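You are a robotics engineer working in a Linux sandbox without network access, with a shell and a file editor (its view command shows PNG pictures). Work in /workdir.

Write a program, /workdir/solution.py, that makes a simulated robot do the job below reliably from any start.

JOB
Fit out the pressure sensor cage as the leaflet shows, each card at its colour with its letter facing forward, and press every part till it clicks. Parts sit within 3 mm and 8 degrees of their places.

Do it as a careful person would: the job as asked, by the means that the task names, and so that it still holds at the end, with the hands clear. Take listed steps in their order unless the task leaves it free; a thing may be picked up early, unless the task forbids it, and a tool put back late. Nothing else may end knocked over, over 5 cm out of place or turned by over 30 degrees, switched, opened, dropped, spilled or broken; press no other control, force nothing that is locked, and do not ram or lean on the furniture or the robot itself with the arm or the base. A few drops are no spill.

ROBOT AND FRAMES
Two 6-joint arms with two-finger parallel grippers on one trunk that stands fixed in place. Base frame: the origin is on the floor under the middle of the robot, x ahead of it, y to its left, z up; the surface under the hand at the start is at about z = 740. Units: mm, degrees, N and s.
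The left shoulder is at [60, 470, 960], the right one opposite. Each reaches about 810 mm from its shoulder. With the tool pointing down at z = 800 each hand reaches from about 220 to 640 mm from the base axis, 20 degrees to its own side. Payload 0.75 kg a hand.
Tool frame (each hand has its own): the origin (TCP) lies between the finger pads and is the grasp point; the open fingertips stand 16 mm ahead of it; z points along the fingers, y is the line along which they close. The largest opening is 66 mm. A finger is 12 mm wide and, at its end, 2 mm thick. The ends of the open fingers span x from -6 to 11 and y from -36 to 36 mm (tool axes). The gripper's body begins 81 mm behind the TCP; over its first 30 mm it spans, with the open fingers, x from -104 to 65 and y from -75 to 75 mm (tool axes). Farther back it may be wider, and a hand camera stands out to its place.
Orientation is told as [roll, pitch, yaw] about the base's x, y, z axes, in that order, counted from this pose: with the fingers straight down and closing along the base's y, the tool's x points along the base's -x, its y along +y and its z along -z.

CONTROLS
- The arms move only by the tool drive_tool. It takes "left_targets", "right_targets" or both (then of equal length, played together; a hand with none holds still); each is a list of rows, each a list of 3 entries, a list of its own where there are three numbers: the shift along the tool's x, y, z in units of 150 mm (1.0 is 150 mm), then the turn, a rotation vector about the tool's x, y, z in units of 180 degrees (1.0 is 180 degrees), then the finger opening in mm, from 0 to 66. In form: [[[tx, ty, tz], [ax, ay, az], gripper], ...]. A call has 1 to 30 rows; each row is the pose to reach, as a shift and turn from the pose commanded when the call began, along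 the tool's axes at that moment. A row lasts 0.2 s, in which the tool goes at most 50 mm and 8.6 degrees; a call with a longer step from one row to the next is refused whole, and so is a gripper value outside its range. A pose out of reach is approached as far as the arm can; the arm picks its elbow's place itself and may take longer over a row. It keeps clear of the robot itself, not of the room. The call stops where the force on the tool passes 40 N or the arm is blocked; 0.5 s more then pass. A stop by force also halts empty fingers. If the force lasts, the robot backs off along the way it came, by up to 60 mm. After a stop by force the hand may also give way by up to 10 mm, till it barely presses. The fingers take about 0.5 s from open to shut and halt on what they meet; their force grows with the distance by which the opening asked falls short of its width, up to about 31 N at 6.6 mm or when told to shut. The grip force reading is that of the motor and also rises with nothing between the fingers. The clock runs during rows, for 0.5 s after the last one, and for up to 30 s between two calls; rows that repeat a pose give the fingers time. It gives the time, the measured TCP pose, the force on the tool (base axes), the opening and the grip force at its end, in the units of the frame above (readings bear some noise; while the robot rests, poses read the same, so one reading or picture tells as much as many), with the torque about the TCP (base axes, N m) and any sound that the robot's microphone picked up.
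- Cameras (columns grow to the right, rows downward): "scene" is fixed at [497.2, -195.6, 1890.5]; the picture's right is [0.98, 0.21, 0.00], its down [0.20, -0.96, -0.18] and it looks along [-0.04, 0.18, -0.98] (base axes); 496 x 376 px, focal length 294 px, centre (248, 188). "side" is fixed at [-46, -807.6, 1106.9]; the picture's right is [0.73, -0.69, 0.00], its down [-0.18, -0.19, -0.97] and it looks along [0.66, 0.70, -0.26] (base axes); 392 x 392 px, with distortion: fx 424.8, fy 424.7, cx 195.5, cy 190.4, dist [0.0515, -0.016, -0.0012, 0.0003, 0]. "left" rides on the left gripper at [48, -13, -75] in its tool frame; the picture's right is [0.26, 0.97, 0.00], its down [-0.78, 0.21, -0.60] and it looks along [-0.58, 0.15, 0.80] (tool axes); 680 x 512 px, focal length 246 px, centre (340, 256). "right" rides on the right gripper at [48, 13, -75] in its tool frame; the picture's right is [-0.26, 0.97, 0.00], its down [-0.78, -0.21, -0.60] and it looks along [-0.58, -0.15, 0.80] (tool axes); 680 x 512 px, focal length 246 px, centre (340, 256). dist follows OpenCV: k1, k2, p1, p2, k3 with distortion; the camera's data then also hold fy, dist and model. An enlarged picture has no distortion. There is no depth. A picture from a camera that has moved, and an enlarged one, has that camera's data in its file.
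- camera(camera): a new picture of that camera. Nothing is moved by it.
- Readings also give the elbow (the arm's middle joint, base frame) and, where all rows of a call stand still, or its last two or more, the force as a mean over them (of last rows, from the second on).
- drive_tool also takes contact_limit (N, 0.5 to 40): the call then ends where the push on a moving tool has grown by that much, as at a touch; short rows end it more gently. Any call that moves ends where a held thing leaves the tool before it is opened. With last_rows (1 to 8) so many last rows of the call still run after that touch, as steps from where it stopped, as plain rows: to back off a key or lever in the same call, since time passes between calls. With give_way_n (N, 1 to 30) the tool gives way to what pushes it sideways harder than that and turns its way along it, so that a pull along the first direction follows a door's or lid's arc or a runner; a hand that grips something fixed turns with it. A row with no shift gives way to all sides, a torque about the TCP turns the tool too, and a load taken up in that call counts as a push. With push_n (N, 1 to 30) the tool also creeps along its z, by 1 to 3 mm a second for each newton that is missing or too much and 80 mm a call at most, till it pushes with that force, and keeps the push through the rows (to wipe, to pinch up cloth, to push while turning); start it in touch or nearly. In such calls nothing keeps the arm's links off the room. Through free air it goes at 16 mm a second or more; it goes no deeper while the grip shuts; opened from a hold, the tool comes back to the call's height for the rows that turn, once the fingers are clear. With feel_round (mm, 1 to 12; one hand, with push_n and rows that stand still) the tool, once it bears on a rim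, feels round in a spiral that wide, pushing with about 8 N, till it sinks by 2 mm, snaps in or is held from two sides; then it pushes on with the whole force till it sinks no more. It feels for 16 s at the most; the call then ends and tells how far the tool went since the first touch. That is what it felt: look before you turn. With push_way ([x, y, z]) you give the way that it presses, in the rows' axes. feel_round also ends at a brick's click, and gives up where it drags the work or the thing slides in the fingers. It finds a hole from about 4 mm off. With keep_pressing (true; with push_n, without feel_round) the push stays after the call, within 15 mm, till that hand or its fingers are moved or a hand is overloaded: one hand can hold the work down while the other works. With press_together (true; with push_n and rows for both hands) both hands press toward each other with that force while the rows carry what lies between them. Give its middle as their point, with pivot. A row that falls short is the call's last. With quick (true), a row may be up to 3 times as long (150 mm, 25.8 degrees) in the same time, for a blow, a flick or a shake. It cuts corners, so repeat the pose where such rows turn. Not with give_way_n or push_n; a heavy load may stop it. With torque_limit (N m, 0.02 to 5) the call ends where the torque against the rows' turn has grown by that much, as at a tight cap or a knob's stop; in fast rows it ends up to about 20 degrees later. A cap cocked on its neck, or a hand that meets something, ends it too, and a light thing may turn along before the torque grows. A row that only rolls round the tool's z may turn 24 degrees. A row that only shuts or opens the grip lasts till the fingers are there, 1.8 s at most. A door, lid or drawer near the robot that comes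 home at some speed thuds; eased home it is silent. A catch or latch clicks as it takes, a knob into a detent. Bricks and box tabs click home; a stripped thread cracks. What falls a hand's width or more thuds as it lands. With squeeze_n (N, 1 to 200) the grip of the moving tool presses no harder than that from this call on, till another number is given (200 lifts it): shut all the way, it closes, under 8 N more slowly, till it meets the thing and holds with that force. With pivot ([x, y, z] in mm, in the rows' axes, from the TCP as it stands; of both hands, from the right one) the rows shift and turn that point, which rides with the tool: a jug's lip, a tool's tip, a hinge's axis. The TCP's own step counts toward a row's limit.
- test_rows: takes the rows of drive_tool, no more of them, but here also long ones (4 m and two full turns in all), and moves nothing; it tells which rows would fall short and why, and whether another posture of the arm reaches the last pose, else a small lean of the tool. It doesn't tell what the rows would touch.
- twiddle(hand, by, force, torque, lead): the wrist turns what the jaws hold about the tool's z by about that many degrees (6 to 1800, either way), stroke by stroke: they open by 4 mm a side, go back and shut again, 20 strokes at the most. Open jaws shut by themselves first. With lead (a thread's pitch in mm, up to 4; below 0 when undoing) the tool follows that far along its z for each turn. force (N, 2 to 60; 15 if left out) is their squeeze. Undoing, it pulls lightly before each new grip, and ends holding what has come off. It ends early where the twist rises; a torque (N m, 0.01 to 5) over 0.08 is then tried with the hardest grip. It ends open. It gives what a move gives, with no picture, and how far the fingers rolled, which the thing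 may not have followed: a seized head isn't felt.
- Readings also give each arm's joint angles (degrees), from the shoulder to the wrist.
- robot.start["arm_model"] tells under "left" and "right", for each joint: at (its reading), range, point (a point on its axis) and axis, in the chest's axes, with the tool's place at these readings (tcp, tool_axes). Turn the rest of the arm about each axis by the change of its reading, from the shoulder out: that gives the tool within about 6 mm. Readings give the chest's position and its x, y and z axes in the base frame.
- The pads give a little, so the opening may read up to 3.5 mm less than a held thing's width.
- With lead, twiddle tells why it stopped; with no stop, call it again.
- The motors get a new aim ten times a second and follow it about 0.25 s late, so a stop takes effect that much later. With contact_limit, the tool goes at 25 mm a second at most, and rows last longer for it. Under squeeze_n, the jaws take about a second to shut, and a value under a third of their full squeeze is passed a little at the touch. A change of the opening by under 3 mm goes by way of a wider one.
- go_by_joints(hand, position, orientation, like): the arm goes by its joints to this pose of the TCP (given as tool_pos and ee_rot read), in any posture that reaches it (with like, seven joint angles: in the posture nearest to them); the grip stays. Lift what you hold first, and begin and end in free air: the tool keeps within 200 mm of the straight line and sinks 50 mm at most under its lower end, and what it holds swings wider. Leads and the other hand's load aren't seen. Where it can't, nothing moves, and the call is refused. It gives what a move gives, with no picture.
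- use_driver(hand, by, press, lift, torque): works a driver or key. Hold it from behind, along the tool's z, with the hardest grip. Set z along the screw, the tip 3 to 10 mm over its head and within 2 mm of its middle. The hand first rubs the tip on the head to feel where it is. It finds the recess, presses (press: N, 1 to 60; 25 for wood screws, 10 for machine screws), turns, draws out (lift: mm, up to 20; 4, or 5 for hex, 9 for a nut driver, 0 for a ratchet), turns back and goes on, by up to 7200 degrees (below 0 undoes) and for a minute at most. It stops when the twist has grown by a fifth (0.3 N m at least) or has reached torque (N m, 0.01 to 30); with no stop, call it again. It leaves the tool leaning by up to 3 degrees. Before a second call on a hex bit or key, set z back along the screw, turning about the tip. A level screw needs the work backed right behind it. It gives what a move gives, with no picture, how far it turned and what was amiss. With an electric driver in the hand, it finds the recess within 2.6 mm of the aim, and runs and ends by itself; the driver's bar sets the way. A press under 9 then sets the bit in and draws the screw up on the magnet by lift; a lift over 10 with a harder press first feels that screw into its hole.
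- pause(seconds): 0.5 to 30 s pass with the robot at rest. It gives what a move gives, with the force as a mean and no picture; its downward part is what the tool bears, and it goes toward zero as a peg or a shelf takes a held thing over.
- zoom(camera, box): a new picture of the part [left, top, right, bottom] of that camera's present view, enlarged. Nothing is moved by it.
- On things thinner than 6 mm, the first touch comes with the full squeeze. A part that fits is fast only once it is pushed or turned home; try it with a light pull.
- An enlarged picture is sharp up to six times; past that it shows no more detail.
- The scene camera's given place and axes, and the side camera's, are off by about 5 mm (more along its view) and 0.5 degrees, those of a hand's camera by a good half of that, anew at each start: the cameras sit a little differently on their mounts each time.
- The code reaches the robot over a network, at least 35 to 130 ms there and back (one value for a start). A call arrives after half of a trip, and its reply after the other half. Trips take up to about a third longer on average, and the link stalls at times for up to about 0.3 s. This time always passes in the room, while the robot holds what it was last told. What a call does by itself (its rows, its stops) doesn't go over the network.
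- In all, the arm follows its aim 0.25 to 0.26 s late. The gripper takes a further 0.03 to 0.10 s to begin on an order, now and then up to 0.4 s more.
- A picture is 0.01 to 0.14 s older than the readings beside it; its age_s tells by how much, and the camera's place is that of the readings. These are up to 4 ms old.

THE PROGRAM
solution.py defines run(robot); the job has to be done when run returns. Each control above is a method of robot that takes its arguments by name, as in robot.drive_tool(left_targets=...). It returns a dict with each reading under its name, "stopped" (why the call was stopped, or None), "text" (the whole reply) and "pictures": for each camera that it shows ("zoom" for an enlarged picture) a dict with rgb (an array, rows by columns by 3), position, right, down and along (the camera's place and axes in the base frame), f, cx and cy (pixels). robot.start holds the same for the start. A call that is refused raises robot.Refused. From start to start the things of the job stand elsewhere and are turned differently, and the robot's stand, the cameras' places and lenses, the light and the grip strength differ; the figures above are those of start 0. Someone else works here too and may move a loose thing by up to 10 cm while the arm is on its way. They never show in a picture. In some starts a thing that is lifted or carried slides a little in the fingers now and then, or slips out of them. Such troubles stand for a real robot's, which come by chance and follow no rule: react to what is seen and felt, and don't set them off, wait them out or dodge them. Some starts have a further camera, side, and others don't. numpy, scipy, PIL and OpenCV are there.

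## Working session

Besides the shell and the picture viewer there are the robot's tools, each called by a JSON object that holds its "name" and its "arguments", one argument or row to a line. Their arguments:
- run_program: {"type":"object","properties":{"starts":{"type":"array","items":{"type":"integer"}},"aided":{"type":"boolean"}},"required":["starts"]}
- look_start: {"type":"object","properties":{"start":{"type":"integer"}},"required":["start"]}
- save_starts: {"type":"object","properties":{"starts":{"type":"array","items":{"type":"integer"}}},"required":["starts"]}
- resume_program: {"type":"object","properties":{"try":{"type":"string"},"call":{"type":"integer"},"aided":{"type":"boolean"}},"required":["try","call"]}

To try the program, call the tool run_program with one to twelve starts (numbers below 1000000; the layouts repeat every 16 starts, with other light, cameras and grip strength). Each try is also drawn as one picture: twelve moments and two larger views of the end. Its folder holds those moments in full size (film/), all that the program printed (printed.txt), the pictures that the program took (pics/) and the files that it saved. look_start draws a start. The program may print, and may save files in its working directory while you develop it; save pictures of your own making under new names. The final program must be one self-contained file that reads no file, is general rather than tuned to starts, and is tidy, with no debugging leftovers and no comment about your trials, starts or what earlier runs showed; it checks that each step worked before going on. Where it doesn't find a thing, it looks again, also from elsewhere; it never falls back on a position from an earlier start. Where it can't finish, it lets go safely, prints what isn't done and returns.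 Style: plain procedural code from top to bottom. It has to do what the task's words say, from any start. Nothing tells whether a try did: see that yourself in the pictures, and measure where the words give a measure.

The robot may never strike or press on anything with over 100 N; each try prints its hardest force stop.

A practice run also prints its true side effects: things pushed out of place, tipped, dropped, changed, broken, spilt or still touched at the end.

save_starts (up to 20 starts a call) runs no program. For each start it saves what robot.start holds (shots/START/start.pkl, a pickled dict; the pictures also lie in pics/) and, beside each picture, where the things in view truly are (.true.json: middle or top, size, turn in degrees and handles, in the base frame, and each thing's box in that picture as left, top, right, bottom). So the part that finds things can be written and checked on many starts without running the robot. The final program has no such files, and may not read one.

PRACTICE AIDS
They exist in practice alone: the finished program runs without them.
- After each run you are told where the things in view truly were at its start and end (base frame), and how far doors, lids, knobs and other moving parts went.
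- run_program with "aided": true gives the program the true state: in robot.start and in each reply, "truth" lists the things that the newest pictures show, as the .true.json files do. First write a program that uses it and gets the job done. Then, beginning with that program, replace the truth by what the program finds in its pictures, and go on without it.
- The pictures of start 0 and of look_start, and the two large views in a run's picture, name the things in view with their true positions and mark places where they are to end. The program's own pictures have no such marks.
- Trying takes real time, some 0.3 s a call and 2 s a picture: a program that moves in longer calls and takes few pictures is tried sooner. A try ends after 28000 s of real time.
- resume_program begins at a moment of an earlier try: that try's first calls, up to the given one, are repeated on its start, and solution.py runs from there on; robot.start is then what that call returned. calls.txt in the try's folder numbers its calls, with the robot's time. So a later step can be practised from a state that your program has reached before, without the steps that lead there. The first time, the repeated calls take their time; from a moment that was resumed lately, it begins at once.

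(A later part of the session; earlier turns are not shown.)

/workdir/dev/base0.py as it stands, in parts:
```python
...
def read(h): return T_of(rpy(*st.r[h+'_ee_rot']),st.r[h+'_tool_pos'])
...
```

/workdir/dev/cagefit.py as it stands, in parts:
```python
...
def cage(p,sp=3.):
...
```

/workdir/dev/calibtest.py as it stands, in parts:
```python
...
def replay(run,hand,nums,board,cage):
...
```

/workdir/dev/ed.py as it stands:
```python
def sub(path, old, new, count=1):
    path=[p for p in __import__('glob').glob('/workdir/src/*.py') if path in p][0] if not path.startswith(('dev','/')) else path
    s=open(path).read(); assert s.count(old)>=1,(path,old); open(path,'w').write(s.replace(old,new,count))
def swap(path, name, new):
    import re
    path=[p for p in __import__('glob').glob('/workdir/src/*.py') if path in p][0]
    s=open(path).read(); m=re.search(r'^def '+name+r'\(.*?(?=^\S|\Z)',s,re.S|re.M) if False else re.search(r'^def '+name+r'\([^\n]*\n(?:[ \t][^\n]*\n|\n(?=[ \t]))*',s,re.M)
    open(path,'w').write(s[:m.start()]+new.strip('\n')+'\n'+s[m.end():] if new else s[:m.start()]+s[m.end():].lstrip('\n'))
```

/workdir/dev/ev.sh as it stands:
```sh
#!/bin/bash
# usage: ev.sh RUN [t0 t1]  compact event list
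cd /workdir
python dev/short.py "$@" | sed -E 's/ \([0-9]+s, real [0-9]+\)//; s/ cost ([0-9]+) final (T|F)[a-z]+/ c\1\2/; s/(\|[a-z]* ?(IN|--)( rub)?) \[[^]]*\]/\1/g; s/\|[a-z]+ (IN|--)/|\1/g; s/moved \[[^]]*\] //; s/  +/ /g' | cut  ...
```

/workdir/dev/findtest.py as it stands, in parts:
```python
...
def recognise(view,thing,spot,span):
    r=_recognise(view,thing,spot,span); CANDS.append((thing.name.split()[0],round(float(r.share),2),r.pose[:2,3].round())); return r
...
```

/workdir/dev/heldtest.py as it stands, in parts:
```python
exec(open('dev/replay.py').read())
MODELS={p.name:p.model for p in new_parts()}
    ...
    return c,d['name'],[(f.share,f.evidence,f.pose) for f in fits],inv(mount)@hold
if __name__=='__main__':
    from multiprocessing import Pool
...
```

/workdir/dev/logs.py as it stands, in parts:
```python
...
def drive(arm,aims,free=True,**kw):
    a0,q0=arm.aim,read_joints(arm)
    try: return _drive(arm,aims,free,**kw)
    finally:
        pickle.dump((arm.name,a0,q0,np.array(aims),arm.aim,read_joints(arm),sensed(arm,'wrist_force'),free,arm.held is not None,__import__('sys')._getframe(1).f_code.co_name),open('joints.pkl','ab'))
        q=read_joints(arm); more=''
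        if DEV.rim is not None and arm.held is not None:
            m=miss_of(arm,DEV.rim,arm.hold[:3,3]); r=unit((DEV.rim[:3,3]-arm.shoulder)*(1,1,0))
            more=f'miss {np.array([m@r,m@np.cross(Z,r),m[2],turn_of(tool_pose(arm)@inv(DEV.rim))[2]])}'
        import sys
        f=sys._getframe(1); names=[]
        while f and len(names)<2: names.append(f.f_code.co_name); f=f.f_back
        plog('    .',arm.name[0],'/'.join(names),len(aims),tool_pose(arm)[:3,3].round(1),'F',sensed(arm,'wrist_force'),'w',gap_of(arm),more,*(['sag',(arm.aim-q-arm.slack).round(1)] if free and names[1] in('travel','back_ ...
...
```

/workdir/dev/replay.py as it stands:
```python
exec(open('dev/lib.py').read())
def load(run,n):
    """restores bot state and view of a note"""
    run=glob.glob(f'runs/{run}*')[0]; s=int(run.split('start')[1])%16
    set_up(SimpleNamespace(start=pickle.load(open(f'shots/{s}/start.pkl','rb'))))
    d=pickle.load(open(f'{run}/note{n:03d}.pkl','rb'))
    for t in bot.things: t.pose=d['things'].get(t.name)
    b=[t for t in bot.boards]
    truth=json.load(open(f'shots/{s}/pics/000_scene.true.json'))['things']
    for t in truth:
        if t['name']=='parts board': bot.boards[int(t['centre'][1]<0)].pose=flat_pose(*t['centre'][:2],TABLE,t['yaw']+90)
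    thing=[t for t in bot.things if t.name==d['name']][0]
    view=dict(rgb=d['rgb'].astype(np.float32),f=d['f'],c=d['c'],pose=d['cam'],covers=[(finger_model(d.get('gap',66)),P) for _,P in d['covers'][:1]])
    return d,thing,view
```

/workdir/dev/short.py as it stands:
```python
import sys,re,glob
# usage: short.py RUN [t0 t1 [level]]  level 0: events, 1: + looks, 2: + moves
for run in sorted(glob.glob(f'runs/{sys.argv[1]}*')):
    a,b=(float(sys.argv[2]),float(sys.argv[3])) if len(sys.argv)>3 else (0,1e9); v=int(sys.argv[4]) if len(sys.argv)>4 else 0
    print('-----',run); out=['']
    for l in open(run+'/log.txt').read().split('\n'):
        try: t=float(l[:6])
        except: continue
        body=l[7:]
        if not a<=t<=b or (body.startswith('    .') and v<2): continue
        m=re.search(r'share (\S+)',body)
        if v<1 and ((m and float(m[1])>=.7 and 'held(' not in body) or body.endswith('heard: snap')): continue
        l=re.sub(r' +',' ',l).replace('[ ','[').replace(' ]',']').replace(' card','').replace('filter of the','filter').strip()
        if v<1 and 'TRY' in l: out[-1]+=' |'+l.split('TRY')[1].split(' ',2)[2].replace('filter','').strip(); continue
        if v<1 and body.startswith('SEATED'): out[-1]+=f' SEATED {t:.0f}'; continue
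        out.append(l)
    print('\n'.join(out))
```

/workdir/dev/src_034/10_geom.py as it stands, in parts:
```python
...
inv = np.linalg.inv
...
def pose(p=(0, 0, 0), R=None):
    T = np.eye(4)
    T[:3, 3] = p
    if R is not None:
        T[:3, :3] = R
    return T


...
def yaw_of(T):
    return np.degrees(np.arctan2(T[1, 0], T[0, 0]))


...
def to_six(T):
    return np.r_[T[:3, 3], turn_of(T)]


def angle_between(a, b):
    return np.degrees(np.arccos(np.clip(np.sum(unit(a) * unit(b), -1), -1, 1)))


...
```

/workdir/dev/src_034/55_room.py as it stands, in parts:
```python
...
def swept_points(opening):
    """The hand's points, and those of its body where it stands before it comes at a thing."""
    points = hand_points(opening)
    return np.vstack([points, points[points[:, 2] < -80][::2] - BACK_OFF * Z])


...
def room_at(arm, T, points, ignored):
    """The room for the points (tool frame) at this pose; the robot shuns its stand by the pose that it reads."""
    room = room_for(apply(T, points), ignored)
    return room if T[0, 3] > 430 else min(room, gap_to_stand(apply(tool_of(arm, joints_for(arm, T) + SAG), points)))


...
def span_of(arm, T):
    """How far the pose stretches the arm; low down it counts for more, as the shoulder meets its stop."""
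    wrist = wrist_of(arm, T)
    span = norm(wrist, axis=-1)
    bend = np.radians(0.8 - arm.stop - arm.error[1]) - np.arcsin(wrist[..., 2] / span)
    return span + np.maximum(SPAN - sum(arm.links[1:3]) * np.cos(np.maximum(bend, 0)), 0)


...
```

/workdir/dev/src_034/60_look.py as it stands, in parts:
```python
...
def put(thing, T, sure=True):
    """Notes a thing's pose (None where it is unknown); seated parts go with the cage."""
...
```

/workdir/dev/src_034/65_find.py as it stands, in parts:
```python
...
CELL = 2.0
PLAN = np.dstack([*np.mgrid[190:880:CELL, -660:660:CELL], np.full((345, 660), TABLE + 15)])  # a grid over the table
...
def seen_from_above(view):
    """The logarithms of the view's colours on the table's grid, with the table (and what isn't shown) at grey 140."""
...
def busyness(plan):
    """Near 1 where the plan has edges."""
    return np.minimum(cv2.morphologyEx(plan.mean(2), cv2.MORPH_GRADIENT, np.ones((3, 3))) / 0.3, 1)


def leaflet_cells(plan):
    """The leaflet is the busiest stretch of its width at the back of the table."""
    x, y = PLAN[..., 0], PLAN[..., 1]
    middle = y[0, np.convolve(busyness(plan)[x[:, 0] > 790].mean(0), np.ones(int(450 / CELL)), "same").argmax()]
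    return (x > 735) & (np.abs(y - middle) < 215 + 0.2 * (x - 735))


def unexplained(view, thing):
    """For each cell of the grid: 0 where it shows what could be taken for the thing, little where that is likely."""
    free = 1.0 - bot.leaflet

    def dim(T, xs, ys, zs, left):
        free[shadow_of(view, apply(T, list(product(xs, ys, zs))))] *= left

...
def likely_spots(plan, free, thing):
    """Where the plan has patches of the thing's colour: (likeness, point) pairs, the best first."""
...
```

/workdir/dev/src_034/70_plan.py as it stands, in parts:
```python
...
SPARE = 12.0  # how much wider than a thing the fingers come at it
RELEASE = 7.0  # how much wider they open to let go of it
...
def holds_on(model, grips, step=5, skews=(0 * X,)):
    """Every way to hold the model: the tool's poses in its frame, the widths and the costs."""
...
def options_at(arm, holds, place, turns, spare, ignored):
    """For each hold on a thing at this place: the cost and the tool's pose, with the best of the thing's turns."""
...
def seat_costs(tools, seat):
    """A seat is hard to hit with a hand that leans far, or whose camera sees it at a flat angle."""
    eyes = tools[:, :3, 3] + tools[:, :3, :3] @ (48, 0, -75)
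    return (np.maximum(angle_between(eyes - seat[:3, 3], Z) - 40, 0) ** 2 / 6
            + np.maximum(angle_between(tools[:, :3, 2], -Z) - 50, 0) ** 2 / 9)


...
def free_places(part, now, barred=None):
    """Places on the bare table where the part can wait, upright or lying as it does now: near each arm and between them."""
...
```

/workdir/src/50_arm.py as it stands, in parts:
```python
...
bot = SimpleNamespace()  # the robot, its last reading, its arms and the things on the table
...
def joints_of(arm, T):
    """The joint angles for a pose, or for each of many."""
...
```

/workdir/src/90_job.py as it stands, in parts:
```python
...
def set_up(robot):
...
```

View /workdir/dev/m.png

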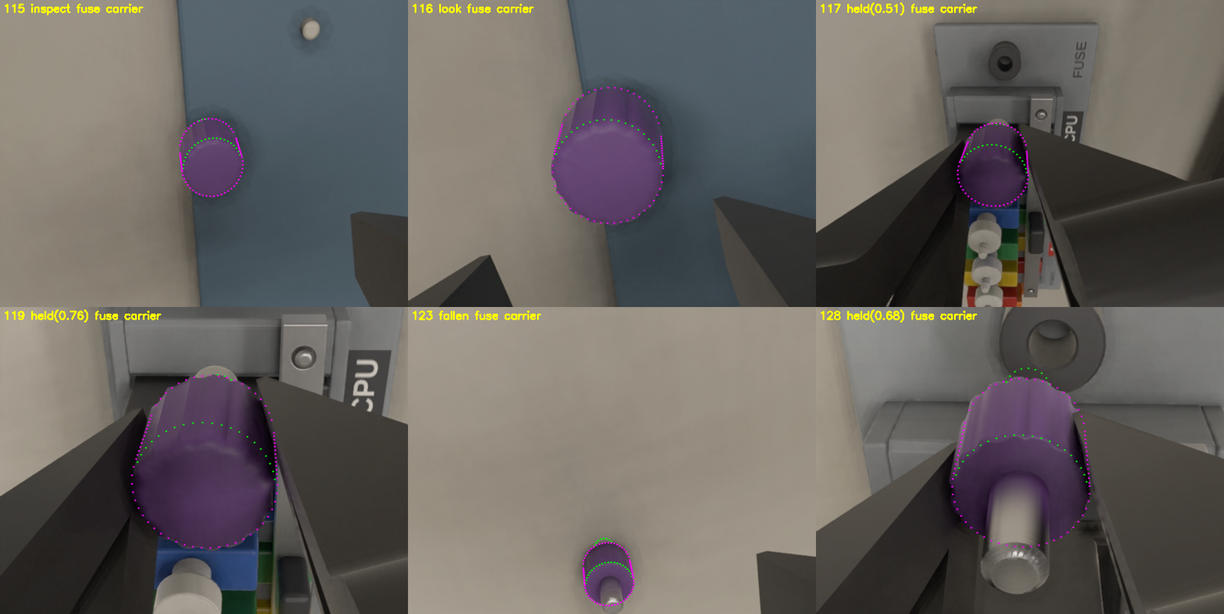

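```bash
cd /workdir && cat > dev/loop121.py <<'E'
import pickle,glob,json,time
exec(open('dev/replay.py').read())
np.set_printoptions(precision=1,suppress=True,linewidth=200)
def state(run,n,seated):
    d,part,view=load(run,n)
    for arm in bot.arms:
        s=pickle.load(open(f'runs/{run}/sights_{arm.name}.pkl','rb')); arm.shoulder,arm.links,arm.mount,arm.error=s['shoulder'],s['links'],s['mount'],s['error']
    for p in bot.parts[:seated]: p.seated=True
    put(bot.cage,bot.cage.pose); put(part,d['T']); return part
if __name__=='__main__':
    part=state('038_start121',96,10); goal=bot.cage.pose@part.seat
    print('cage',bot.cage.pose[:3,3],yaw_of(bot.cage.pose))
    holds=part.holds=holds_on(part.model,part.grips)
    def options(place, spare):
        both = [options_at(arm, holds, place, part.turns, spare, [part]) for arm in bot.arms]
        return [np.concatenate(column) for column in zip(*both)]
    own=np.tile(holds[2],2); taking,tools=options(part.pose,SPARE)
    places=[goal]+free_places(part,part.pose); ends=[options(goal,RELEASE)]+[options(p,SPARE) for p in places[1:]]
    ends[0][0]+=seat_costs(ends[0][1],goal); costs=np.array([e[0] for e in ends])
    steps=np.array([np.min(costs+own+row,axis=1) for row in costs])+30
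    first=(taking+own+costs).min(1)
    for i,p in enumerate(places):
        up=p[2,2]>.8
        via=[(steps[i,j]+steps[j,0],j) for j in range(1,len(places)) if places[j][2,2]>.8]
        print(i,p[:2,3],'up' if up else 'lie',round(np.degrees(np.arctan2(p[1,1],p[0,1]))),'first %.0f'%first[i],'to goal %.0f'%steps[i,0],'via',np.round(min(via))) if np.isfinite(min(via)[0]) or np.isfinite(first[i]) and up else None
    i=min((i for i in range(1,len(places)) if places[i][2,2]<.8),key=lambda i:first[i]+min(steps[i,j]+steps[j,0] for j in range(1,len(places)) if places[j][2,2]>.8))
    j=min((j for j in range(1,len(places)) if places[j][2,2]>.8),key=lambda j:steps[i,j]+steps[j,0]); k=np.argmin(costs[i]+costs[j]+own)
    print(i,j,k,costs[i,k],costs[j,k],taking[k],to_six(inv(places[i])@part.pose))
    arm=bot.arms[k//len(holds[0])]
    for T in (ends[i][1][k],ends[j][1][k]): print(arm.name,T[:3,3],joints_of(arm,T),angle_between(T[:3,2],-Z),span_of(arm,T),room_at(arm,T,swept_points(28),[part]))
E
OMP_NUM_THREADS=1 python dev/loop121.py
```

```text
cage [363.4   7.8 740. ] 18.301413790150743
0 [332.5 124.1] up 108 first inf to goal 48 via [91.  3.]
1 [345. 300.] up 90 first inf to goal 46 via [76.  1.]
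2 [345. 300.] up 120 first inf to goal 46 via [77.  1.]
3 [345. 300.] up 150 first inf to goal 45 via [77.  1.]
4 [345. 300.] up 180 first inf to goal 46 via [77.  1.]
5 [345. 300.] up -150 first inf to goal 46 via [76.  1.]
6 [345. 300.] up -120 first inf to goal 46 via [76.  1.]
7 [ 345. -250.] up 90 first 22 to goal inf via [117.  16.]
8 [ 320. -250.] up 120 first inf to goal inf via [116.  16.]
9 [ 295. -275.] up 150 first 52 to goal inf via [117.  16.]
10 [ 395. -300.] up 180 first 22 to goal inf via [117.  16.]
11 [ 370. -250.] up -150 first 22 to goal inf via [117.  16.]
12 [ 320. -350.] up -120 first 23 to goal inf via [117.  16.]
13 [470.  50.] up 90 first inf to goal 46 via [78.  5.]
14 [470.  50.] up 120 first inf to goal 51 via [80.  3.]
15 [470.  50.] up 150 first inf to goal 52 via [81.  1.]
16 [470.  25.] up 180 first inf to goal 63 via [81.  6.]
17 [470.  25.] up -150 first inf to goal 77 via [91.  5.]
18 [470.  50.] up -120 first inf to goal 46 via [81.  5.]
19 [345. 300.] lie 90 first inf to goal 68 via [98.  3.]
20 [345. 300.] lie 120 first inf to goal 67 via [98.  3.]
21 [345. 300.] lie 150 first inf to goal 67 via [99.  3.]
22 [345. 300.] lie 180 first inf to goal 68 via [99.  3.]
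23 [345. 300.] lie -150 first inf to goal 152 via [101.   3.]
27 [345. 300.] lie -30 first inf to goal 67 via [99.  3.]
28 [345. 300.] lie 0 first inf to goal 67 via [98.  3.]
29 [345. 300.] lie 30 first inf to goal 149 via [98.  3.]
30 [345. 300.] lie 60 first inf to goal 156 via [98.  3.]
31 [ 345. -250.] lie 90 first 1 to goal inf via [156.  16.]
35 [ 345. -250.] lie -150 first 2 to goal inf via [134.   3.]
40 [ 345. -350.] lie 0 first 3 to goal inf via [139.  16.]
41 [ 345. -350.] lie 30 first 2 to goal inf via [138.  16.]
42 [ 320. -350.] lie 60 first 2 to goal inf via [138.  16.]
45 [470.   0.] lie 150 first inf to goal 171 via [112.   3.]
46 [470.   0.] lie 180 first inf to goal 65 via [97.  3.]
35 3 131 45.086904644651895 6.608664974357521 inf [-1.3  1.2  0.8 -0.2 -0.1 -0.5]
left [ 327.3 -219.4  766.2] [-71.3  -7.6  31.   37.9  15.1 -43.4] 54.999999999999986 595.4356875989054 1.8440894357926538
left [339.9 291.2 775.3] [-51.3 -49.8 107.8  41.2  54.2  37.4] 34.999999999999986 357.23888945717886 20.797449489346832
```

```bash
cd /workdir && dev/ev.sh 038_start125 | awk '/== filter green/{f=1} f' | grep -v "FIND hand filter:None" | sed -E 's/ at \[/ [/; s/ up .*//' | cut -c1-120 | head -70; dev/ev.sh 038_start125 | head -3 | tail -1; grep "FIND scene" runs/038_start125/log.txt | head -2
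```

```text
547.7 == filter green right c8T w 21.0 tilts 16 17 to [364. -32.] |IN rub SEATED 578
580.7 #82 inspect filter blue share 0.43 [787.2 -246.9 752.2]
585.8 #83 inspect filter blue share 0.50 [787.2 -215. 740.3]
585.8 #84 fallen filter blue share 0.69 [848. -163.8 737.7]
585.8 #85 fallen filter blue share 0.61 [801.2 -228.5 734.5]
585.8 INSPECTED filter blue None
595.6 #86 FIND scene filter:[733 -11 751]
603.9 #87 inspect filter blue share 0.28 [750. -16.8 750.4]
608.9 #88 inspect filter blue share 0.47 [771.7 -16. 749.5]
608.9 #89 fallen filter blue share 0.57 [836.5 58.1 748.]
608.9 #90 fallen filter blue share 0.63 [769.7 -10.1 752.3]
608.9 INSPECTED filter blue None
618.9 #91 FIND scene filter:[738 -229 750]
626.1 #92 inspect filter blue share 0.31 [724.7 -224.8 750.3]
631.3 #93 inspect filter blue share 0.41 [788.3 -228.8 749.8]
631.3 #94 fallen filter blue share 0.52 [713.8 -234.3 729.3]
631.3 #95 fallen filter blue share 0.59 [781.7 -207.9 760.]
631.3 INSPECTED filter blue None
641.8 #96 FIND scene filter:[810 -231 750]
649.3 #97 inspect filter blue share 0.34 [827.4 -212.8 750.5]
654.3 #98 inspect filter blue share 0.59 [789.9 -230.2 748.2]
654.3 #99 fallen filter blue share 0.57 [769. -244.6 740.7]
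654.3 #100 fallen filter blue share 0.60 [776.5 -204.6 782.5]
654.3 INSPECTED filter blue None
654.3 TROUBLE the filter blue is not to be found
665.1 #101 FIND scene filter:[731 92 751]
672.8 #102 inspect filter blue share 0.42 [764.8 52. 751.5]
677.9 #103 inspect filter blue share 0.48 [766.8 100.2 750.7]
677.9 #104 fallen filter blue share 0.61 [814. 68.3 754.]
677.9 #105 fallen filter blue share 0.68 [765.5 96.7 779.6]
677.9 INSPECTED filter blue None
688.6 #106 FIND scene filter:[734 126 751]
696.0 #107 inspect filter blue share 0.41 [800.2 77.7 751.]
701.2 #108 inspect filter blue share 0.36 [769.1 113.3 738.6]
701.2 #109 fallen filter blue share 0.63 [805.9 66.3 761.6]
701.2 #110 fallen filter blue share 0.67 [812.7 100.2 728.3]
701.2 INSPECTED filter blue None
711.5 #111 FIND scene filter:[737 160 751]
718.9 #112 inspect filter blue share 0.39 [728.5 157.3 750.3]
724.1 #113 inspect filter blue share 0.44 [734.9 156.7 750.7]
724.1 #114 fallen filter blue share 0.55 [820.2 118.4 751.6]
724.1 #115 fallen filter blue share 0.62 [784.2 148.6 758.4]
724.1 INSPECTED filter blue None
733.9 #116 FIND scene filter:[743 -176 751]
740.8 #117 inspect filter blue share 0.17 [806.1 -164.8 751.]
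745.8 #118 inspect filter blue share 0.42 [777.5 -169.9 739.5]
745.8 #119 fallen filter blue share 0.53 [801.1 -117.9 771.1]
745.8 #120 fallen filter blue share 0.59 [778.2 -165.1 771.2]
745.8 INSPECTED filter blue None
745.8 TROUBLE the filter blue is not to be found
755.8 #121 FIND scene filter:[784 -237 757]
763.2 #122 inspect filter blue share 0.39 [763.3 -248.1 749.8]
768.3 #123 inspect filter blue share 0.54 [789. -197.9 749.3]
768.3 #124 fallen filter blue share 0.51 [881.8 -175.9 753.]
768.3 #125 fallen filter blue share 0.68 [796.7 -197.9 735.9]
768.3 INSPECTED filter blue None
778.4 #126 FIND scene filter:[754 -230 751]
785.8 #127 inspect filter blue share 0.36 [735.7 -222.7 750.2]
790.9 #128 inspect filter blue share 0.44 [789.5 -227.6 749.9]
790.9 #129 fallen filter blue share 0.56 [761.3 -185. 757.2]
790.9 INSPECTED filter blue None
800.6 #131 FIND scene filter:[736 23 751]
808.1 #132 inspect filter blue share 0.21 [759.2 -30.6 740.4]
813.2 #133 inspect filter blue share 0.35 [777.4 3.4 739.5]
813.2 #134 fallen filter blue share 0.64 [841.4 -71.4 768.4]
813.2 #135 fallen filter blue share 0.62 [810.3 6.1 755.]
813.2 INSPECTED filter blue None
822.1 #136 FIND scene filter:[739 57 751]
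829.2 #137 inspect filter blue share 0.49 [803.2 78.6 751.9]
834.2 #138 inspect filter blue share 0.31 [757.2 77.7 740.5]
5.4 #0 FIND scene cage:[577 -41 766] parts :[580 277 750] parts :[576 -332 753] red ca:[591 326 785] yellow:[591 226 785] green :[592 376 785] blue c:[591 276 785] black :[654 155 781] lock b:[766 -41
   5.4 #0 FIND scene cage:[577 -41 766] parts :[580 277 750] parts :[ 576 -332  753] red ca:[591 326 785] yellow:[591 226 785] green :[592 376 785] blue c:[591 276 785] black :[654 155 781] lock b:[ 766 -416  757] filter:[ 455 -101  757] filter:[ 605 -288  765] filter:[ 751 -212  757] filter:[ 784 -237  757] termin:[ 512 -235  766] fuse c:[ 484 -207  757]
  84.7 #13 FIND scene
```

```bash
cd /workdir && cat dev/findtest.py | head -40; cat > dev/f125.py <<'E'
import pickle,glob,json,sys
exec(open('dev/replay.py').read())
def load_find(run,n):
    s=int(run.split('start')[1])%16
    set_up(SimpleNamespace(start=pickle.load(open(f'shots/{s}/start.pkl','rb'))))
    d=pickle.load(open(f'runs/{run}/find{n:03d}.pkl','rb')); bot.reading=d['reading']
    for t,(name,T,seated) in zip(bot.things,d['things']):
        t.seated=seated; t.pose=None if (name in d['gone'] and not seated) else T
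    v=d['view']; v['rgb']=v['rgb'].astype(np.float32); return d,v
if __name__=='__main__':
    run,n=sys.argv[1],int(sys.argv[2])
    d,v=load_find(run,0); bot.leaflet=L=leaflet_cells(seen_from_above(v))
    d,v=load_find(run,n); bot.leaflet=L
    plan=seen_from_above(v); f=bot.parts[9]; free=unexplained(v,f)
    im=np.clip(np.exp(plan)-25,0,255); im[...,0]*=1; im[...,2]*=0.5+0.5*free
    im=cv2.resize(im[::-1,::-1],None,fx=2,fy=2).astype(np.uint8).copy()
    for like,spot in likely_spots(plan,free,f):
        fit=recognise(v,f,spot,0.3*f.model['radius']+4); print('%.2f'%like,spot[:2],'%.2f'%fit.share,'score %.2f'%(fit.share*like**.3))
        i,j=(spot[:2]-PLAN[0,0,:2])/CELL; cv2.circle(im,(int(2*(659-j)),int(2*(344-i))),14,(255,0,0),1)
    cv2.imwrite('dev/m.png',im[...,::-1])
E
OMP_NUM_THREADS=1 python dev/f125.py 038_start125 86; grep -E "FIND|INSPECTED" runs/038_start125/log.txt | awk '$1>834' | tail -12 | cut -c1-130
```

```text
import sys; sys.path.insert(0,'dev')
from ortho import load
exec(open('dev/lib.py').read())
CANDS=[]
_recognise=recognise
def recognise(view,thing,spot,span):
    r=_recognise(view,thing,spot,span); CANDS.append((thing.name.split()[0],round(float(r.share),2),r.pose[:2,3].round())); return r
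def big_view(vs):
    v=vs[0]; f,c=4*v['f'],4*(v['c']+.5)-.5; rgb=cv2.resize(v['raw'],None,fx=4,fy=4,interpolation=cv2.INTER_CUBIC)
    u,w=np.meshgrid(np.arange(1984),np.arange(1504)); rays=np.dstack([(u-c[0])/f,(w-c[1])/f,0*u+1.])*1000
    for t in vs[1:]:
        px=project(t,rays@(inv(t['pose'])@v['pose'])[:3,:3].T).astype(np.float32); m=np.minimum(px,[495,375]-px).min(2)>2
        rgb[m]=cv2.remap(t['raw'],px,None,cv2.INTER_CUBIC)[m]
    return {**make_view(dict(rgb=rgb,f=f,cx=c[0]+.5,cy=c[1]+.5)),'pose':v['pose'],'covers':[]}
def one(s):
    vs,tr=load(s); view=big_view(vs); t0=time.time(); CANDS.clear()
    st=pickle.load(open(f'shots/{s}/start.pkl','rb')); set_up(SimpleNamespace(start=st)); bot.reading=dict(st)
    for h,k in(('left',1),('right',-1)): bot.reading[h+'_tool_pos']=[220,520*k,980]; bot.reading[h+'_ee_rot']=[0,0,0]
    find_things(view); out=f'{s} {time.time()-t0:.0f}s '; errs=[]
    for t in bot.things:
        key={'cage':'sensor cage','parts':'parts board','filter':'line filter'}.get(t.name.split()[0],t.name.split()[0])
        c=[k for k in CANDS if k[0]==t.name.split()[0]]
        if t.pose is None: out+=f' MISSING {t.name[:8]} '+' '.join(f'{x[1]}{x[2]}' for x in c[:3])+' '; continue
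        m=middle_of(t); k=min([k for k in tr if k['name'].startswith(key)],key=lambda k:norm(m-k['centre']))
        if key=='parts board' and norm(m-k['centre'])>300: continue
        errs.append((t,k,m-k['centre'],c))
    off=np.median([e[2] for e in errs],0); out+=f'off {off[:2].round()} ' 
    for t,k,e,c in errs:
        tilt=angle_between(t.pose[:3,2],Z); dy=wrap(yaw_of(t.pose)-k['yaw']-90,360/len(t.turns)) if tilt<45 and len(t.turns)<3 else 0
        if k['tilt']>45: out+=f'[{t.name[:6]} lies] '
        if norm((e-off)[:2])>7 or abs(e[2])>9 or abs(dy)>5 or abs(tilt-k['tilt'])>15: out+=f'BAD {t.name[:8]} {(e-off*[1,1,0]).round()} dyaw {dy:.0f} tilt {tilt:.0f}/{k["tilt"]} '
    return out
if __name__=='__main__':
    from multiprocessing import Pool
    print('\n'.join(Pool(2).map(one,[int(a) for a in sys.argv[1:]] or range(16))))
0.97 [ 834. -244.] 0.47 score 0.46
0.92 [ 772. -230.] 0.56 score 0.54
0.89 [ 796. -238.] 0.52 score 0.50
0.82 [ 734. -224.] 0.62 score 0.58
0.80 [ 878. -270.] 0.36 score 0.34
0.74 [208.   2.] 0.30 score 0.28
0.57 [ 730. -120.] 0.54 score 0.46
0.55 [730. -92.] 0.49 score 0.41
0.51 [730. -18.] 0.67 score 0.55
0.48 [730.  82.] 0.61 score 0.49
1094.7   INSPECTED filter of the blue card None
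1108.4   INSPECTED filter of the blue card None
1117.3 #215 FIND hand filter:None
1124.7   INSPECTED filter of the blue card None
1138.4   INSPECTED filter of the blue card None
1150.8 #224 FIND hand filter:[ 850 -272  757]
1164.6   INSPECTED filter of the blue card None
1173.3 #229 FIND scene filter:[ 472 -360  765]
1178.2   INSPECTED filter of the blue card (array([ 472., -361.,  766.]), array([0.02, 0.01, 1.  ]))
1209.5   INSPECTED terminal block (array([ 512., -236.,  767.]), array([ 0., -0.,  1.]))
1245.6   INSPECTED terminal block (array([470.,  -0., 758.]), array([ 0., -0.,  1.]))
1284.0   INSPECTED fuse carrier (array([ 354., -366.,  747.]), array([ 1.  ,  0.  , -0.01]))
```

View /workdir/dev/m.png

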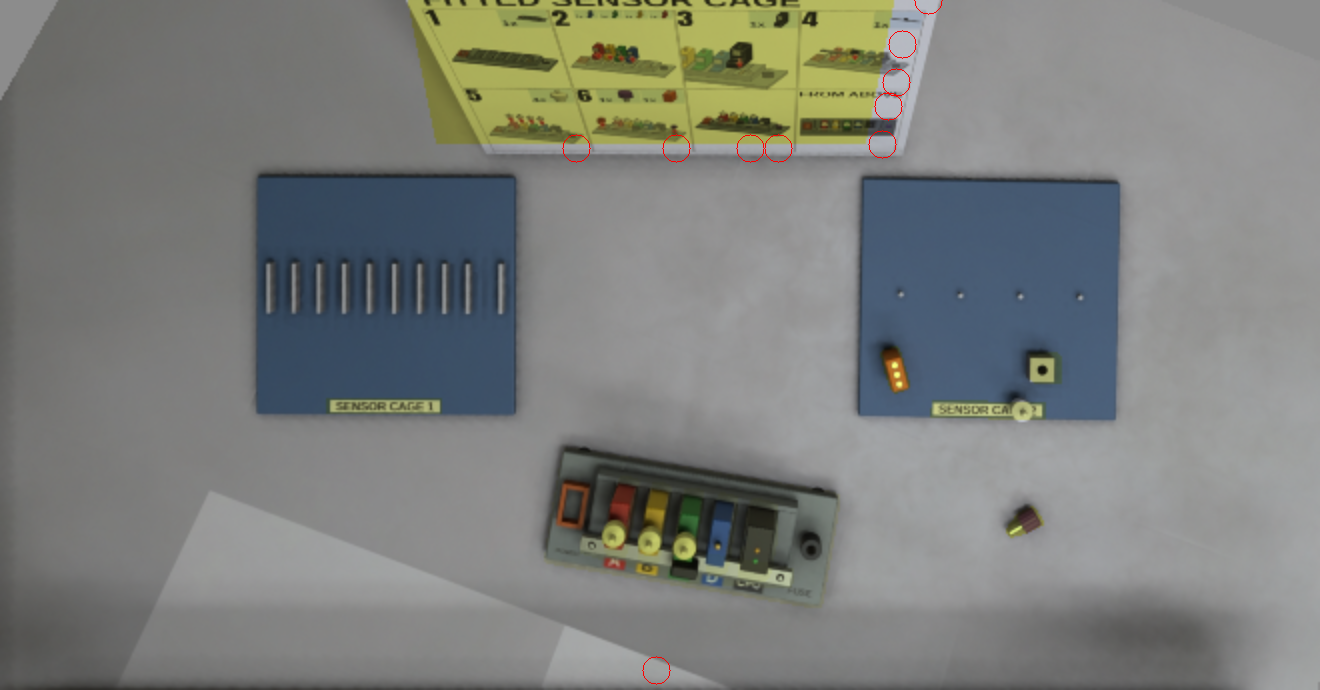

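```bash
cd /workdir && cat > dev/leaf.py <<'E'
import sys; __name__='x'
exec(open('dev/f125.py').read())
runs=sorted(r[5:] for r in glob.glob('runs/03[48]_start*')); ims=[]
for run in runs:
    d,v=load_find(run,0); plan=seen_from_above(v); L=leaflet_cells(plan)
    im=np.clip(np.exp(plan)-25,0,255).astype(np.uint8)
    cs,_=cv2.findContours((L>0.9).astype(np.uint8),cv2.RETR_LIST,cv2.CHAIN_APPROX_NONE); im=im.copy(); cv2.drawContours(im,cs,-1,(255,0,0),1)
    im=im[::-1,::-1][:110,130:530].copy(); cv2.putText(im,run[9:],(2,12),0,.45,(255,255,0)); ims.append(im)
cv2.imwrite('dev/m.png',np.vstack([np.hstack(ims[i:i+3]) for i in range(0,24,3)])[...,::-1])
E
OMP_NUM_THREADS=1 python dev/leaf.py
```

```text
(no output)
```

View /workdir/dev/m.png

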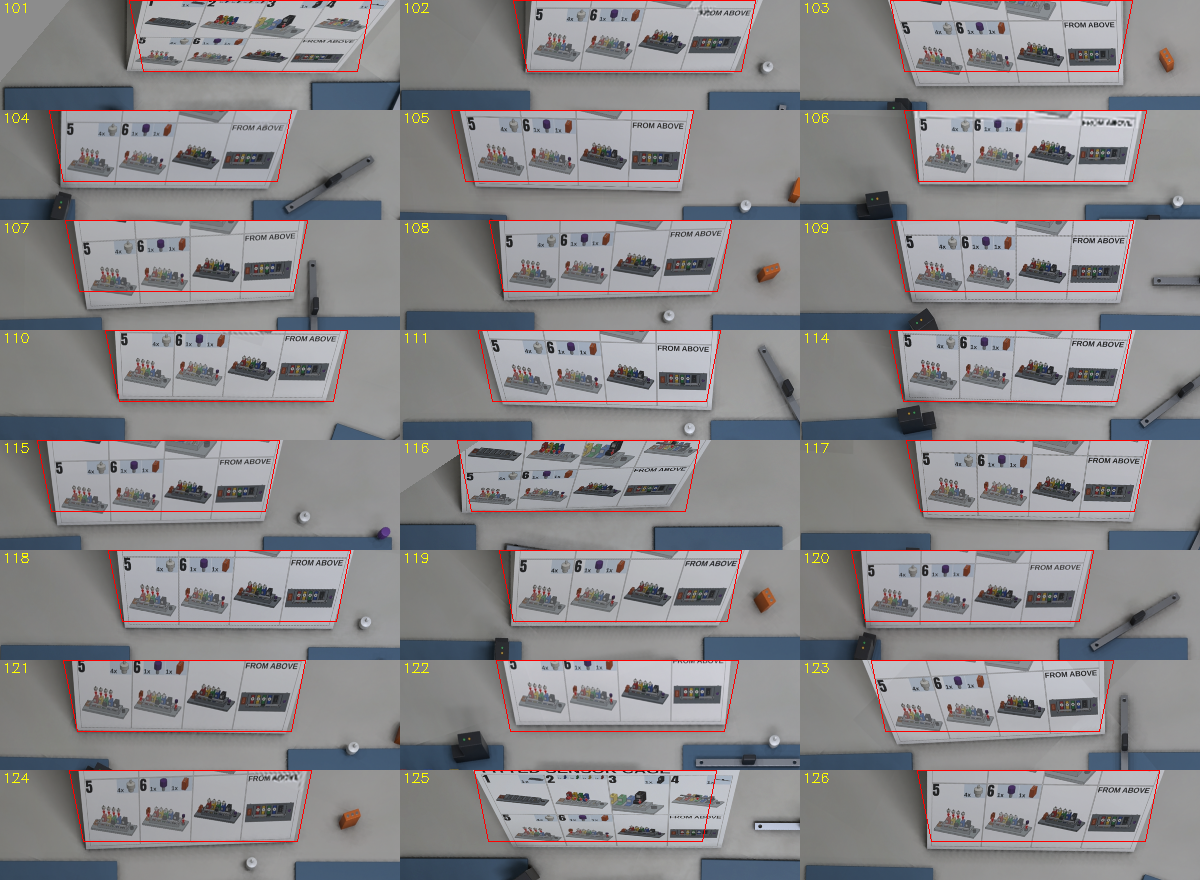

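```bash
cd /workdir && python - <<'E'
exec(open('dev/ed.py').read())
swap('65_','leaflet_cells','''def leaflet_cells(plan):
    """The leaflet is the light sheet at the busiest stretch of its width at the back of the table."""
    x, y = PLAN[..., 0], PLAN[..., 1]
    middle = y[0, np.convolve(busyness(plan)[x[:, 0] > 790].mean(0), np.ones(int(450 / CELL)), "same").argmax()]
    aside = np.abs(y - middle) - 0.2 * (x - 735)
    core, around = (x > 750) & (aside < 150), (x > 690) & (aside < 290)
    brightness = cv2.medianBlur(plan.mean(2), 3)
    light = brightness > (np.percentile(brightness[core], 70) + np.median(brightness[around & (aside > 240)])) / 2
    pieces = cv2.connectedComponents(cv2.morphologyEx(np.uint8(light & around), cv2.MORPH_CLOSE, np.ones((3, 3))))[1]
    sheet = core | np.isin(pieces, pieces[core & light])
    hull = cv2.fillConvexPoly(np.zeros(x.shape, np.uint8), cv2.convexHull(np.argwhere(sheet)[:, ::-1]), 1)
    return cv2.dilate(hull, np.ones((7, 7))) > 0
''')
E
OMP_NUM_THREADS=1 python dev/leaf.py
```

```text
(no output)
```

View /workdir/dev/m.png

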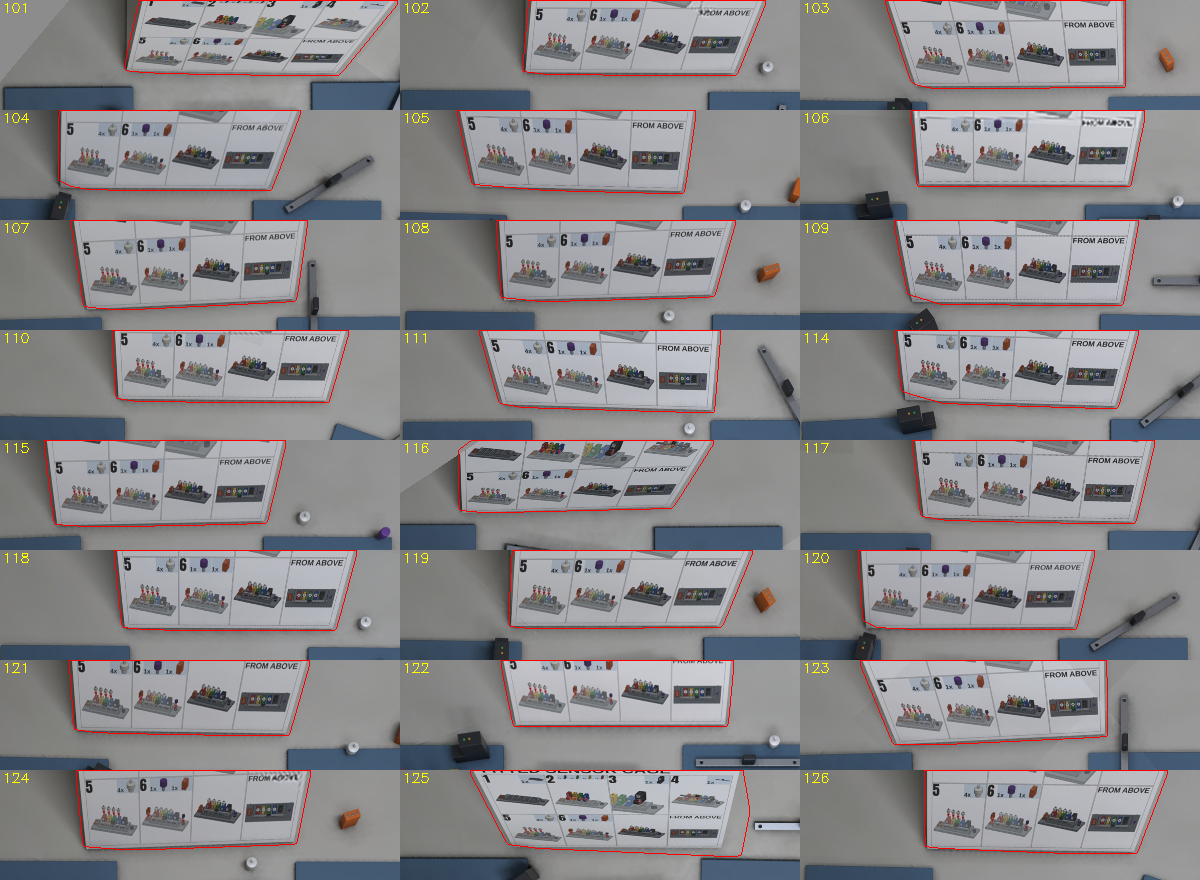

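```bash
cd /workdir && wc -l src/*.py && cat src/70_plan.py
```

```text
   68 src/10_geom.py
  145 src/20_model.py
  138 src/30_vision.py
  190 src/40_parts.py
  239 src/50_arm.py
  111 src/55_room.py
  166 src/60_look.py
  272 src/65_find.py
  158 src/70_plan.py
  174 src/80_handle.py
  237 src/85_fit.py
  122 src/88_cage.py
   75 src/90_job.py
 2095 total


# ---------------------------------------------------------------- choosing how to hold and where to set down

SPARE = 12.0  # how much wider than a thing the fingers come at it
RELEASE = 7.0  # how much wider they open to let go of it
STOP_COST = 30.0  # for setting a part down and taking it anew
MAKESHIFT = 100.0  # the cost of a hold that is only good for moving a part to a better place
PADS, TIPS = np.array([(3.0, 0, 8), (3.0, 0, 16)])  # the middles of the grip and of the fingertips, in the tool frame
HULL = hand_points(0)[ConvexHull(hand_points(0)).vertices]  # the outermost points of the shut hand


def holds_on(model, grips, step=5, skews=(0 * X,)):
    """Every way to hold the model: the tool's poses in its frame, the widths and the costs."""
    holds = []
    for (centre, axis, width, cost), side, angle, skew in product(grips, (1, -1), range(-180, 180, step), skews):
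        along, slant = turn(axis * angle) @ (X if axis[2] else -Z), np.radians(norm(skew))
        R = np.c_[np.cross(side * axis, along), side * axis, along] @ turn(skew)
        across = width / np.cos(slant) + 12 * np.tan(slant)
        for depth, extra in ((8, 0), (5, 3), (2.5, 7), (0, 20))[:3 + (cost >= MAKESHIFT)]:
            T = pose(centre - R @ (3, 0, 16 - depth), R)
            if distances(model, apply(T, hand_points(round(across + 4)))).min() > 1.5:
                holds.append((T, across, cost + extra + norm(skew)))
    return [np.array(column) for column in zip(*holds)]


def makeshift_holds(model):
    """Holds from end to end, across each tube and all over each box, also with the fingers askew."""
    middle, sizes = model["bounds"].mean(0), np.ptp(model["bounds"], axis=0)
    grips = [(middle, Z, sizes[2])] + [((x, y, (z0 + z1) / 2), Y, 2 * r) for x, y, z0, z1, r, *_ in model["tubes"]]
    for (low, high, _), axis in product(model["boxes"], (X, Y, Z)):
        counts = 3 + ((high - low) * (1 - axis) / 17).astype(int)
        centres = product(*(np.linspace(*ends)[1:-1] for ends in zip(low, high, counts)))
        grips += [(centre, axis, (high - low) @ axis) for centre in centres]
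    grips = [(centre, axis, width, MAKESHIFT + 0.3 * norm(centre - middle)) for centre, axis, width in grips if width < 46]
    return holds_on(model, grips, 10, (0 * X, 13 * X, -13 * X, 18 * Z, -18 * Z))


def touch_holds(part, place):
    """Poses of the shut fingertips just over the middle of a part at this place, given like holds."""
    line = middle_of(part, place) + np.outer(np.arange(0, 110, 0.2), Z)
    top = line[distances(part.model, apply(inv(place), line)) < 0][-1]
    holds = [inv(place) @ pose(top + (2.5 + 6 * np.sin(np.radians(tilt))) * Z, tilted(heading, tilt, 0)) @ pose(-TIPS)
             for heading in range(0, 360, 30) for tilt in range(0, 65, 10)]
    clear = [distances(part.model, apply(T, hand_points(3))).min() > 0.5 for T in holds]
    return np.array(holds), np.full(len(holds), 3), np.where(clear, 0, np.inf)


def posture_costs(arm, tools):
    """How awkward each of the tool's poses is; without end where the arm can't come to it."""
    q, tilt, span = joints_of(arm, tools), angle_between(tools[:, :3, 2], -Z), span_of(arm, tools)
    twist, pitch, roll = np.abs(q[:, 3:]).T
    cost = (0.1 * tilt + (tilt / 22) ** 2 + 25 * np.abs(tools[:, 2, 1]) + 2 * (roll / 110) ** 2 + (twist / 70) ** 2
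            + (np.maximum(span - 566, 0) / 8) ** 2)
    for failed in bot.failed_grips:
        near = norm(tools[:, :3, 3] - failed[:3, 3], axis=1) < 20
        cost += 25 * near * (angle_between(tools[:, :3, 2], failed[:3, 2]) < 14)
    reached = (np.maximum(span, span_of(arm, pose(30 * Z) @ tools)) < SPAN) & (q[:, 2] < 150)
    reached &= (twist < 150) & (pitch > 12) & (pitch < 120) & (roll < 165) & (tilt < 66.5) & (np.abs(tools[:, 2, 1]) < 0.55)
    return np.where(reached, cost, np.inf)


def room_cost(room):
    return np.where(room > 1.5, 0.6 * np.maximum(7.5 - room, 0) ** 2, np.inf)


def options_at(arm, holds, place, turns, spare, ignored):
    """For each hold on a thing at this place: the cost and the tool's pose, with the best of the thing's turns."""
    count, openings = len(holds[0]), np.tile(holds[1], len(turns)) + spare
    tools = np.vstack([place @ flat_pose(0, 0, 0, spin) @ holds[0] for spin in turns])
    over_table = np.min(tools[:, 2, :3] @ HULL.T, 1) - np.abs(tools[:, 2, 1]) * openings / 2 + tools[:, 2, 3] - TABLE
    postures = posture_costs(arm, tools)
    least = postures + room_cost(over_table) + 0.1
    costs, best = np.full(count, np.inf), np.zeros((count, 4, 4))
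    for k in np.argsort(least)[:np.isfinite(least).sum()]:
        if least[k] < costs[k % count]:
            cost = postures[k] + room_cost(room_at(arm, tools[k], swept_points(round(openings[k])), ignored))
            if cost < costs[k % count]:
                costs[k % count], best[k % count] = cost, tools[k]
    return costs, best


def seat_costs(tools, seat):
    """A seat is hard to hit with a hand that leans far, or whose camera sees it at a flat angle."""
    eyes = tools[:, :3, 3] + tools[:, :3, :3] @ (48, 0, -75)
    return (np.maximum(angle_between(eyes - seat[:3, 3], Z) - 40, 0) ** 2 / 6
            + np.maximum(angle_between(tools[:, :3, 2], -Z) - 50, 0) ** 2 / 9)


def footprint(thing, T):
    return apply(T, thing.model["corners"]) * (1, 1, 0) + (TABLE + 4) * Z


def free_places(part, now, barred=None):
    """Places on the bare table where the part can wait, upright or lying as it does now: near each arm and between them."""
    grid = np.mgrid[270:520:25, -450:451:25].reshape(2, -1).T
    steady, ups = [rest for rest in part.rests if rest[2, 2] > -0.5], [now[2, :3] @ about(2, spin) for spin in part.turns]
    rests = [part.rests[0], min(steady, key=lambda rest: angle_between(rest[2, :3], ups).min())]
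    places = []
    for rest in rests[:1 if rests[0] is rests[1] else 2]:
        alike = len(part.turns) if abs(rest[2, 2]) > 0.9 else 1
        for wish, yaw in product(((340, 300), (340, -300), (430, 0)), np.arange(0, 360 / alike, 30)):
            for x, y in grid[np.argsort(norm(grid - wish, axis=1))[:90]]:
                T = flat_pose(x, y, TABLE, yaw) @ rest
                if gap_to_things(footprint(part, T), [part]) > 35 and not (barred and barred(part, T)):
                    places.append(T)
                    break
    return places


def cheapest_step(part, holds, goal, barred):
    """The first move on the cheapest way to the goal: the arm, the hold, its width and both tool poses."""
    def options(place, spare):
        both = [options_at(arm, holds, place, part.turns, spare, [part]) for arm in bot.arms]
        return [np.concatenate(column) for column in zip(*both)]

    def ambiguous(place):  # which end of the terminal block has the screws shows only when it stands
        return part.name == "terminal block" and place[2, 2] < 0.8

    own, direct = np.tile(holds[2], len(bot.arms)), np.inf if barred or ambiguous(part.pose) else 0
    (taking, tools), places, ends = options(part.pose, SPARE), [goal], [options(goal, RELEASE)]
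    if not np.isfinite(taking).any():
        return None
    ends[0][0] += np.where(own < MAKESHIFT, seat_costs(ends[0][1], goal), np.inf)
    totals = (taking + own + ends[0][0] + direct)[None]
    if totals.min() > STOP_COST + 12:
        places += free_places(part, part.pose, barred)
        ends += [options(place, SPARE) for place in places[1:]]
        costs = np.array([end[0] for end in ends])
        steps = np.array([np.min(costs + own + row, axis=1) for row in costs]) + STOP_COST
        steps[[ambiguous(place) for place in places], 0] = np.inf
        onward = np.min(steps + np.r_[0, steps[1:, 0]], axis=1)[1:]
        totals = taking + own + costs + np.r_[direct, np.minimum(onward, 999) if barred else onward][:, None]
    place, k = np.unravel_index(totals.argmin(), totals.shape)
    if not np.isfinite(totals[place, k]):
        return None
    arm, hold = divmod(k, len(holds[0]))
    return SimpleNamespace(arm=bot.arms[arm], hold=holds[0][hold], width=holds[1][hold], final=place == 0,
                           start=tools[k], end=ends[place][1][k], cost=totals[place, k])


def taking_costs(part, holds, place):
    return holds[2] + np.min([options_at(arm, holds, place, part.turns, SPARE, [part])[0] for arm in bot.arms], axis=0)


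def plan_step(part, goal, barred=None):
    """The next move toward the goal, by a makeshift hold where the usual ones give no way; None where there is none.

    With barred (a test of a place), the move only takes the part to a place that is not barred.
    """
    part.holds = part.holds or holds_on(part.model, part.grips)
    step = cheapest_step(part, part.holds, goal, barred)
    if step is None:
        part.makeshifts = part.makeshifts or makeshift_holds(part.model)
        best = np.argsort(taking_costs(part, part.makeshifts, part.pose))[:150]
        holds = [np.concatenate([usual, more[best]]) for usual, more in zip(part.holds, part.makeshifts)]
        step = cheapest_step(part, holds, goal, barred)
    return step
```

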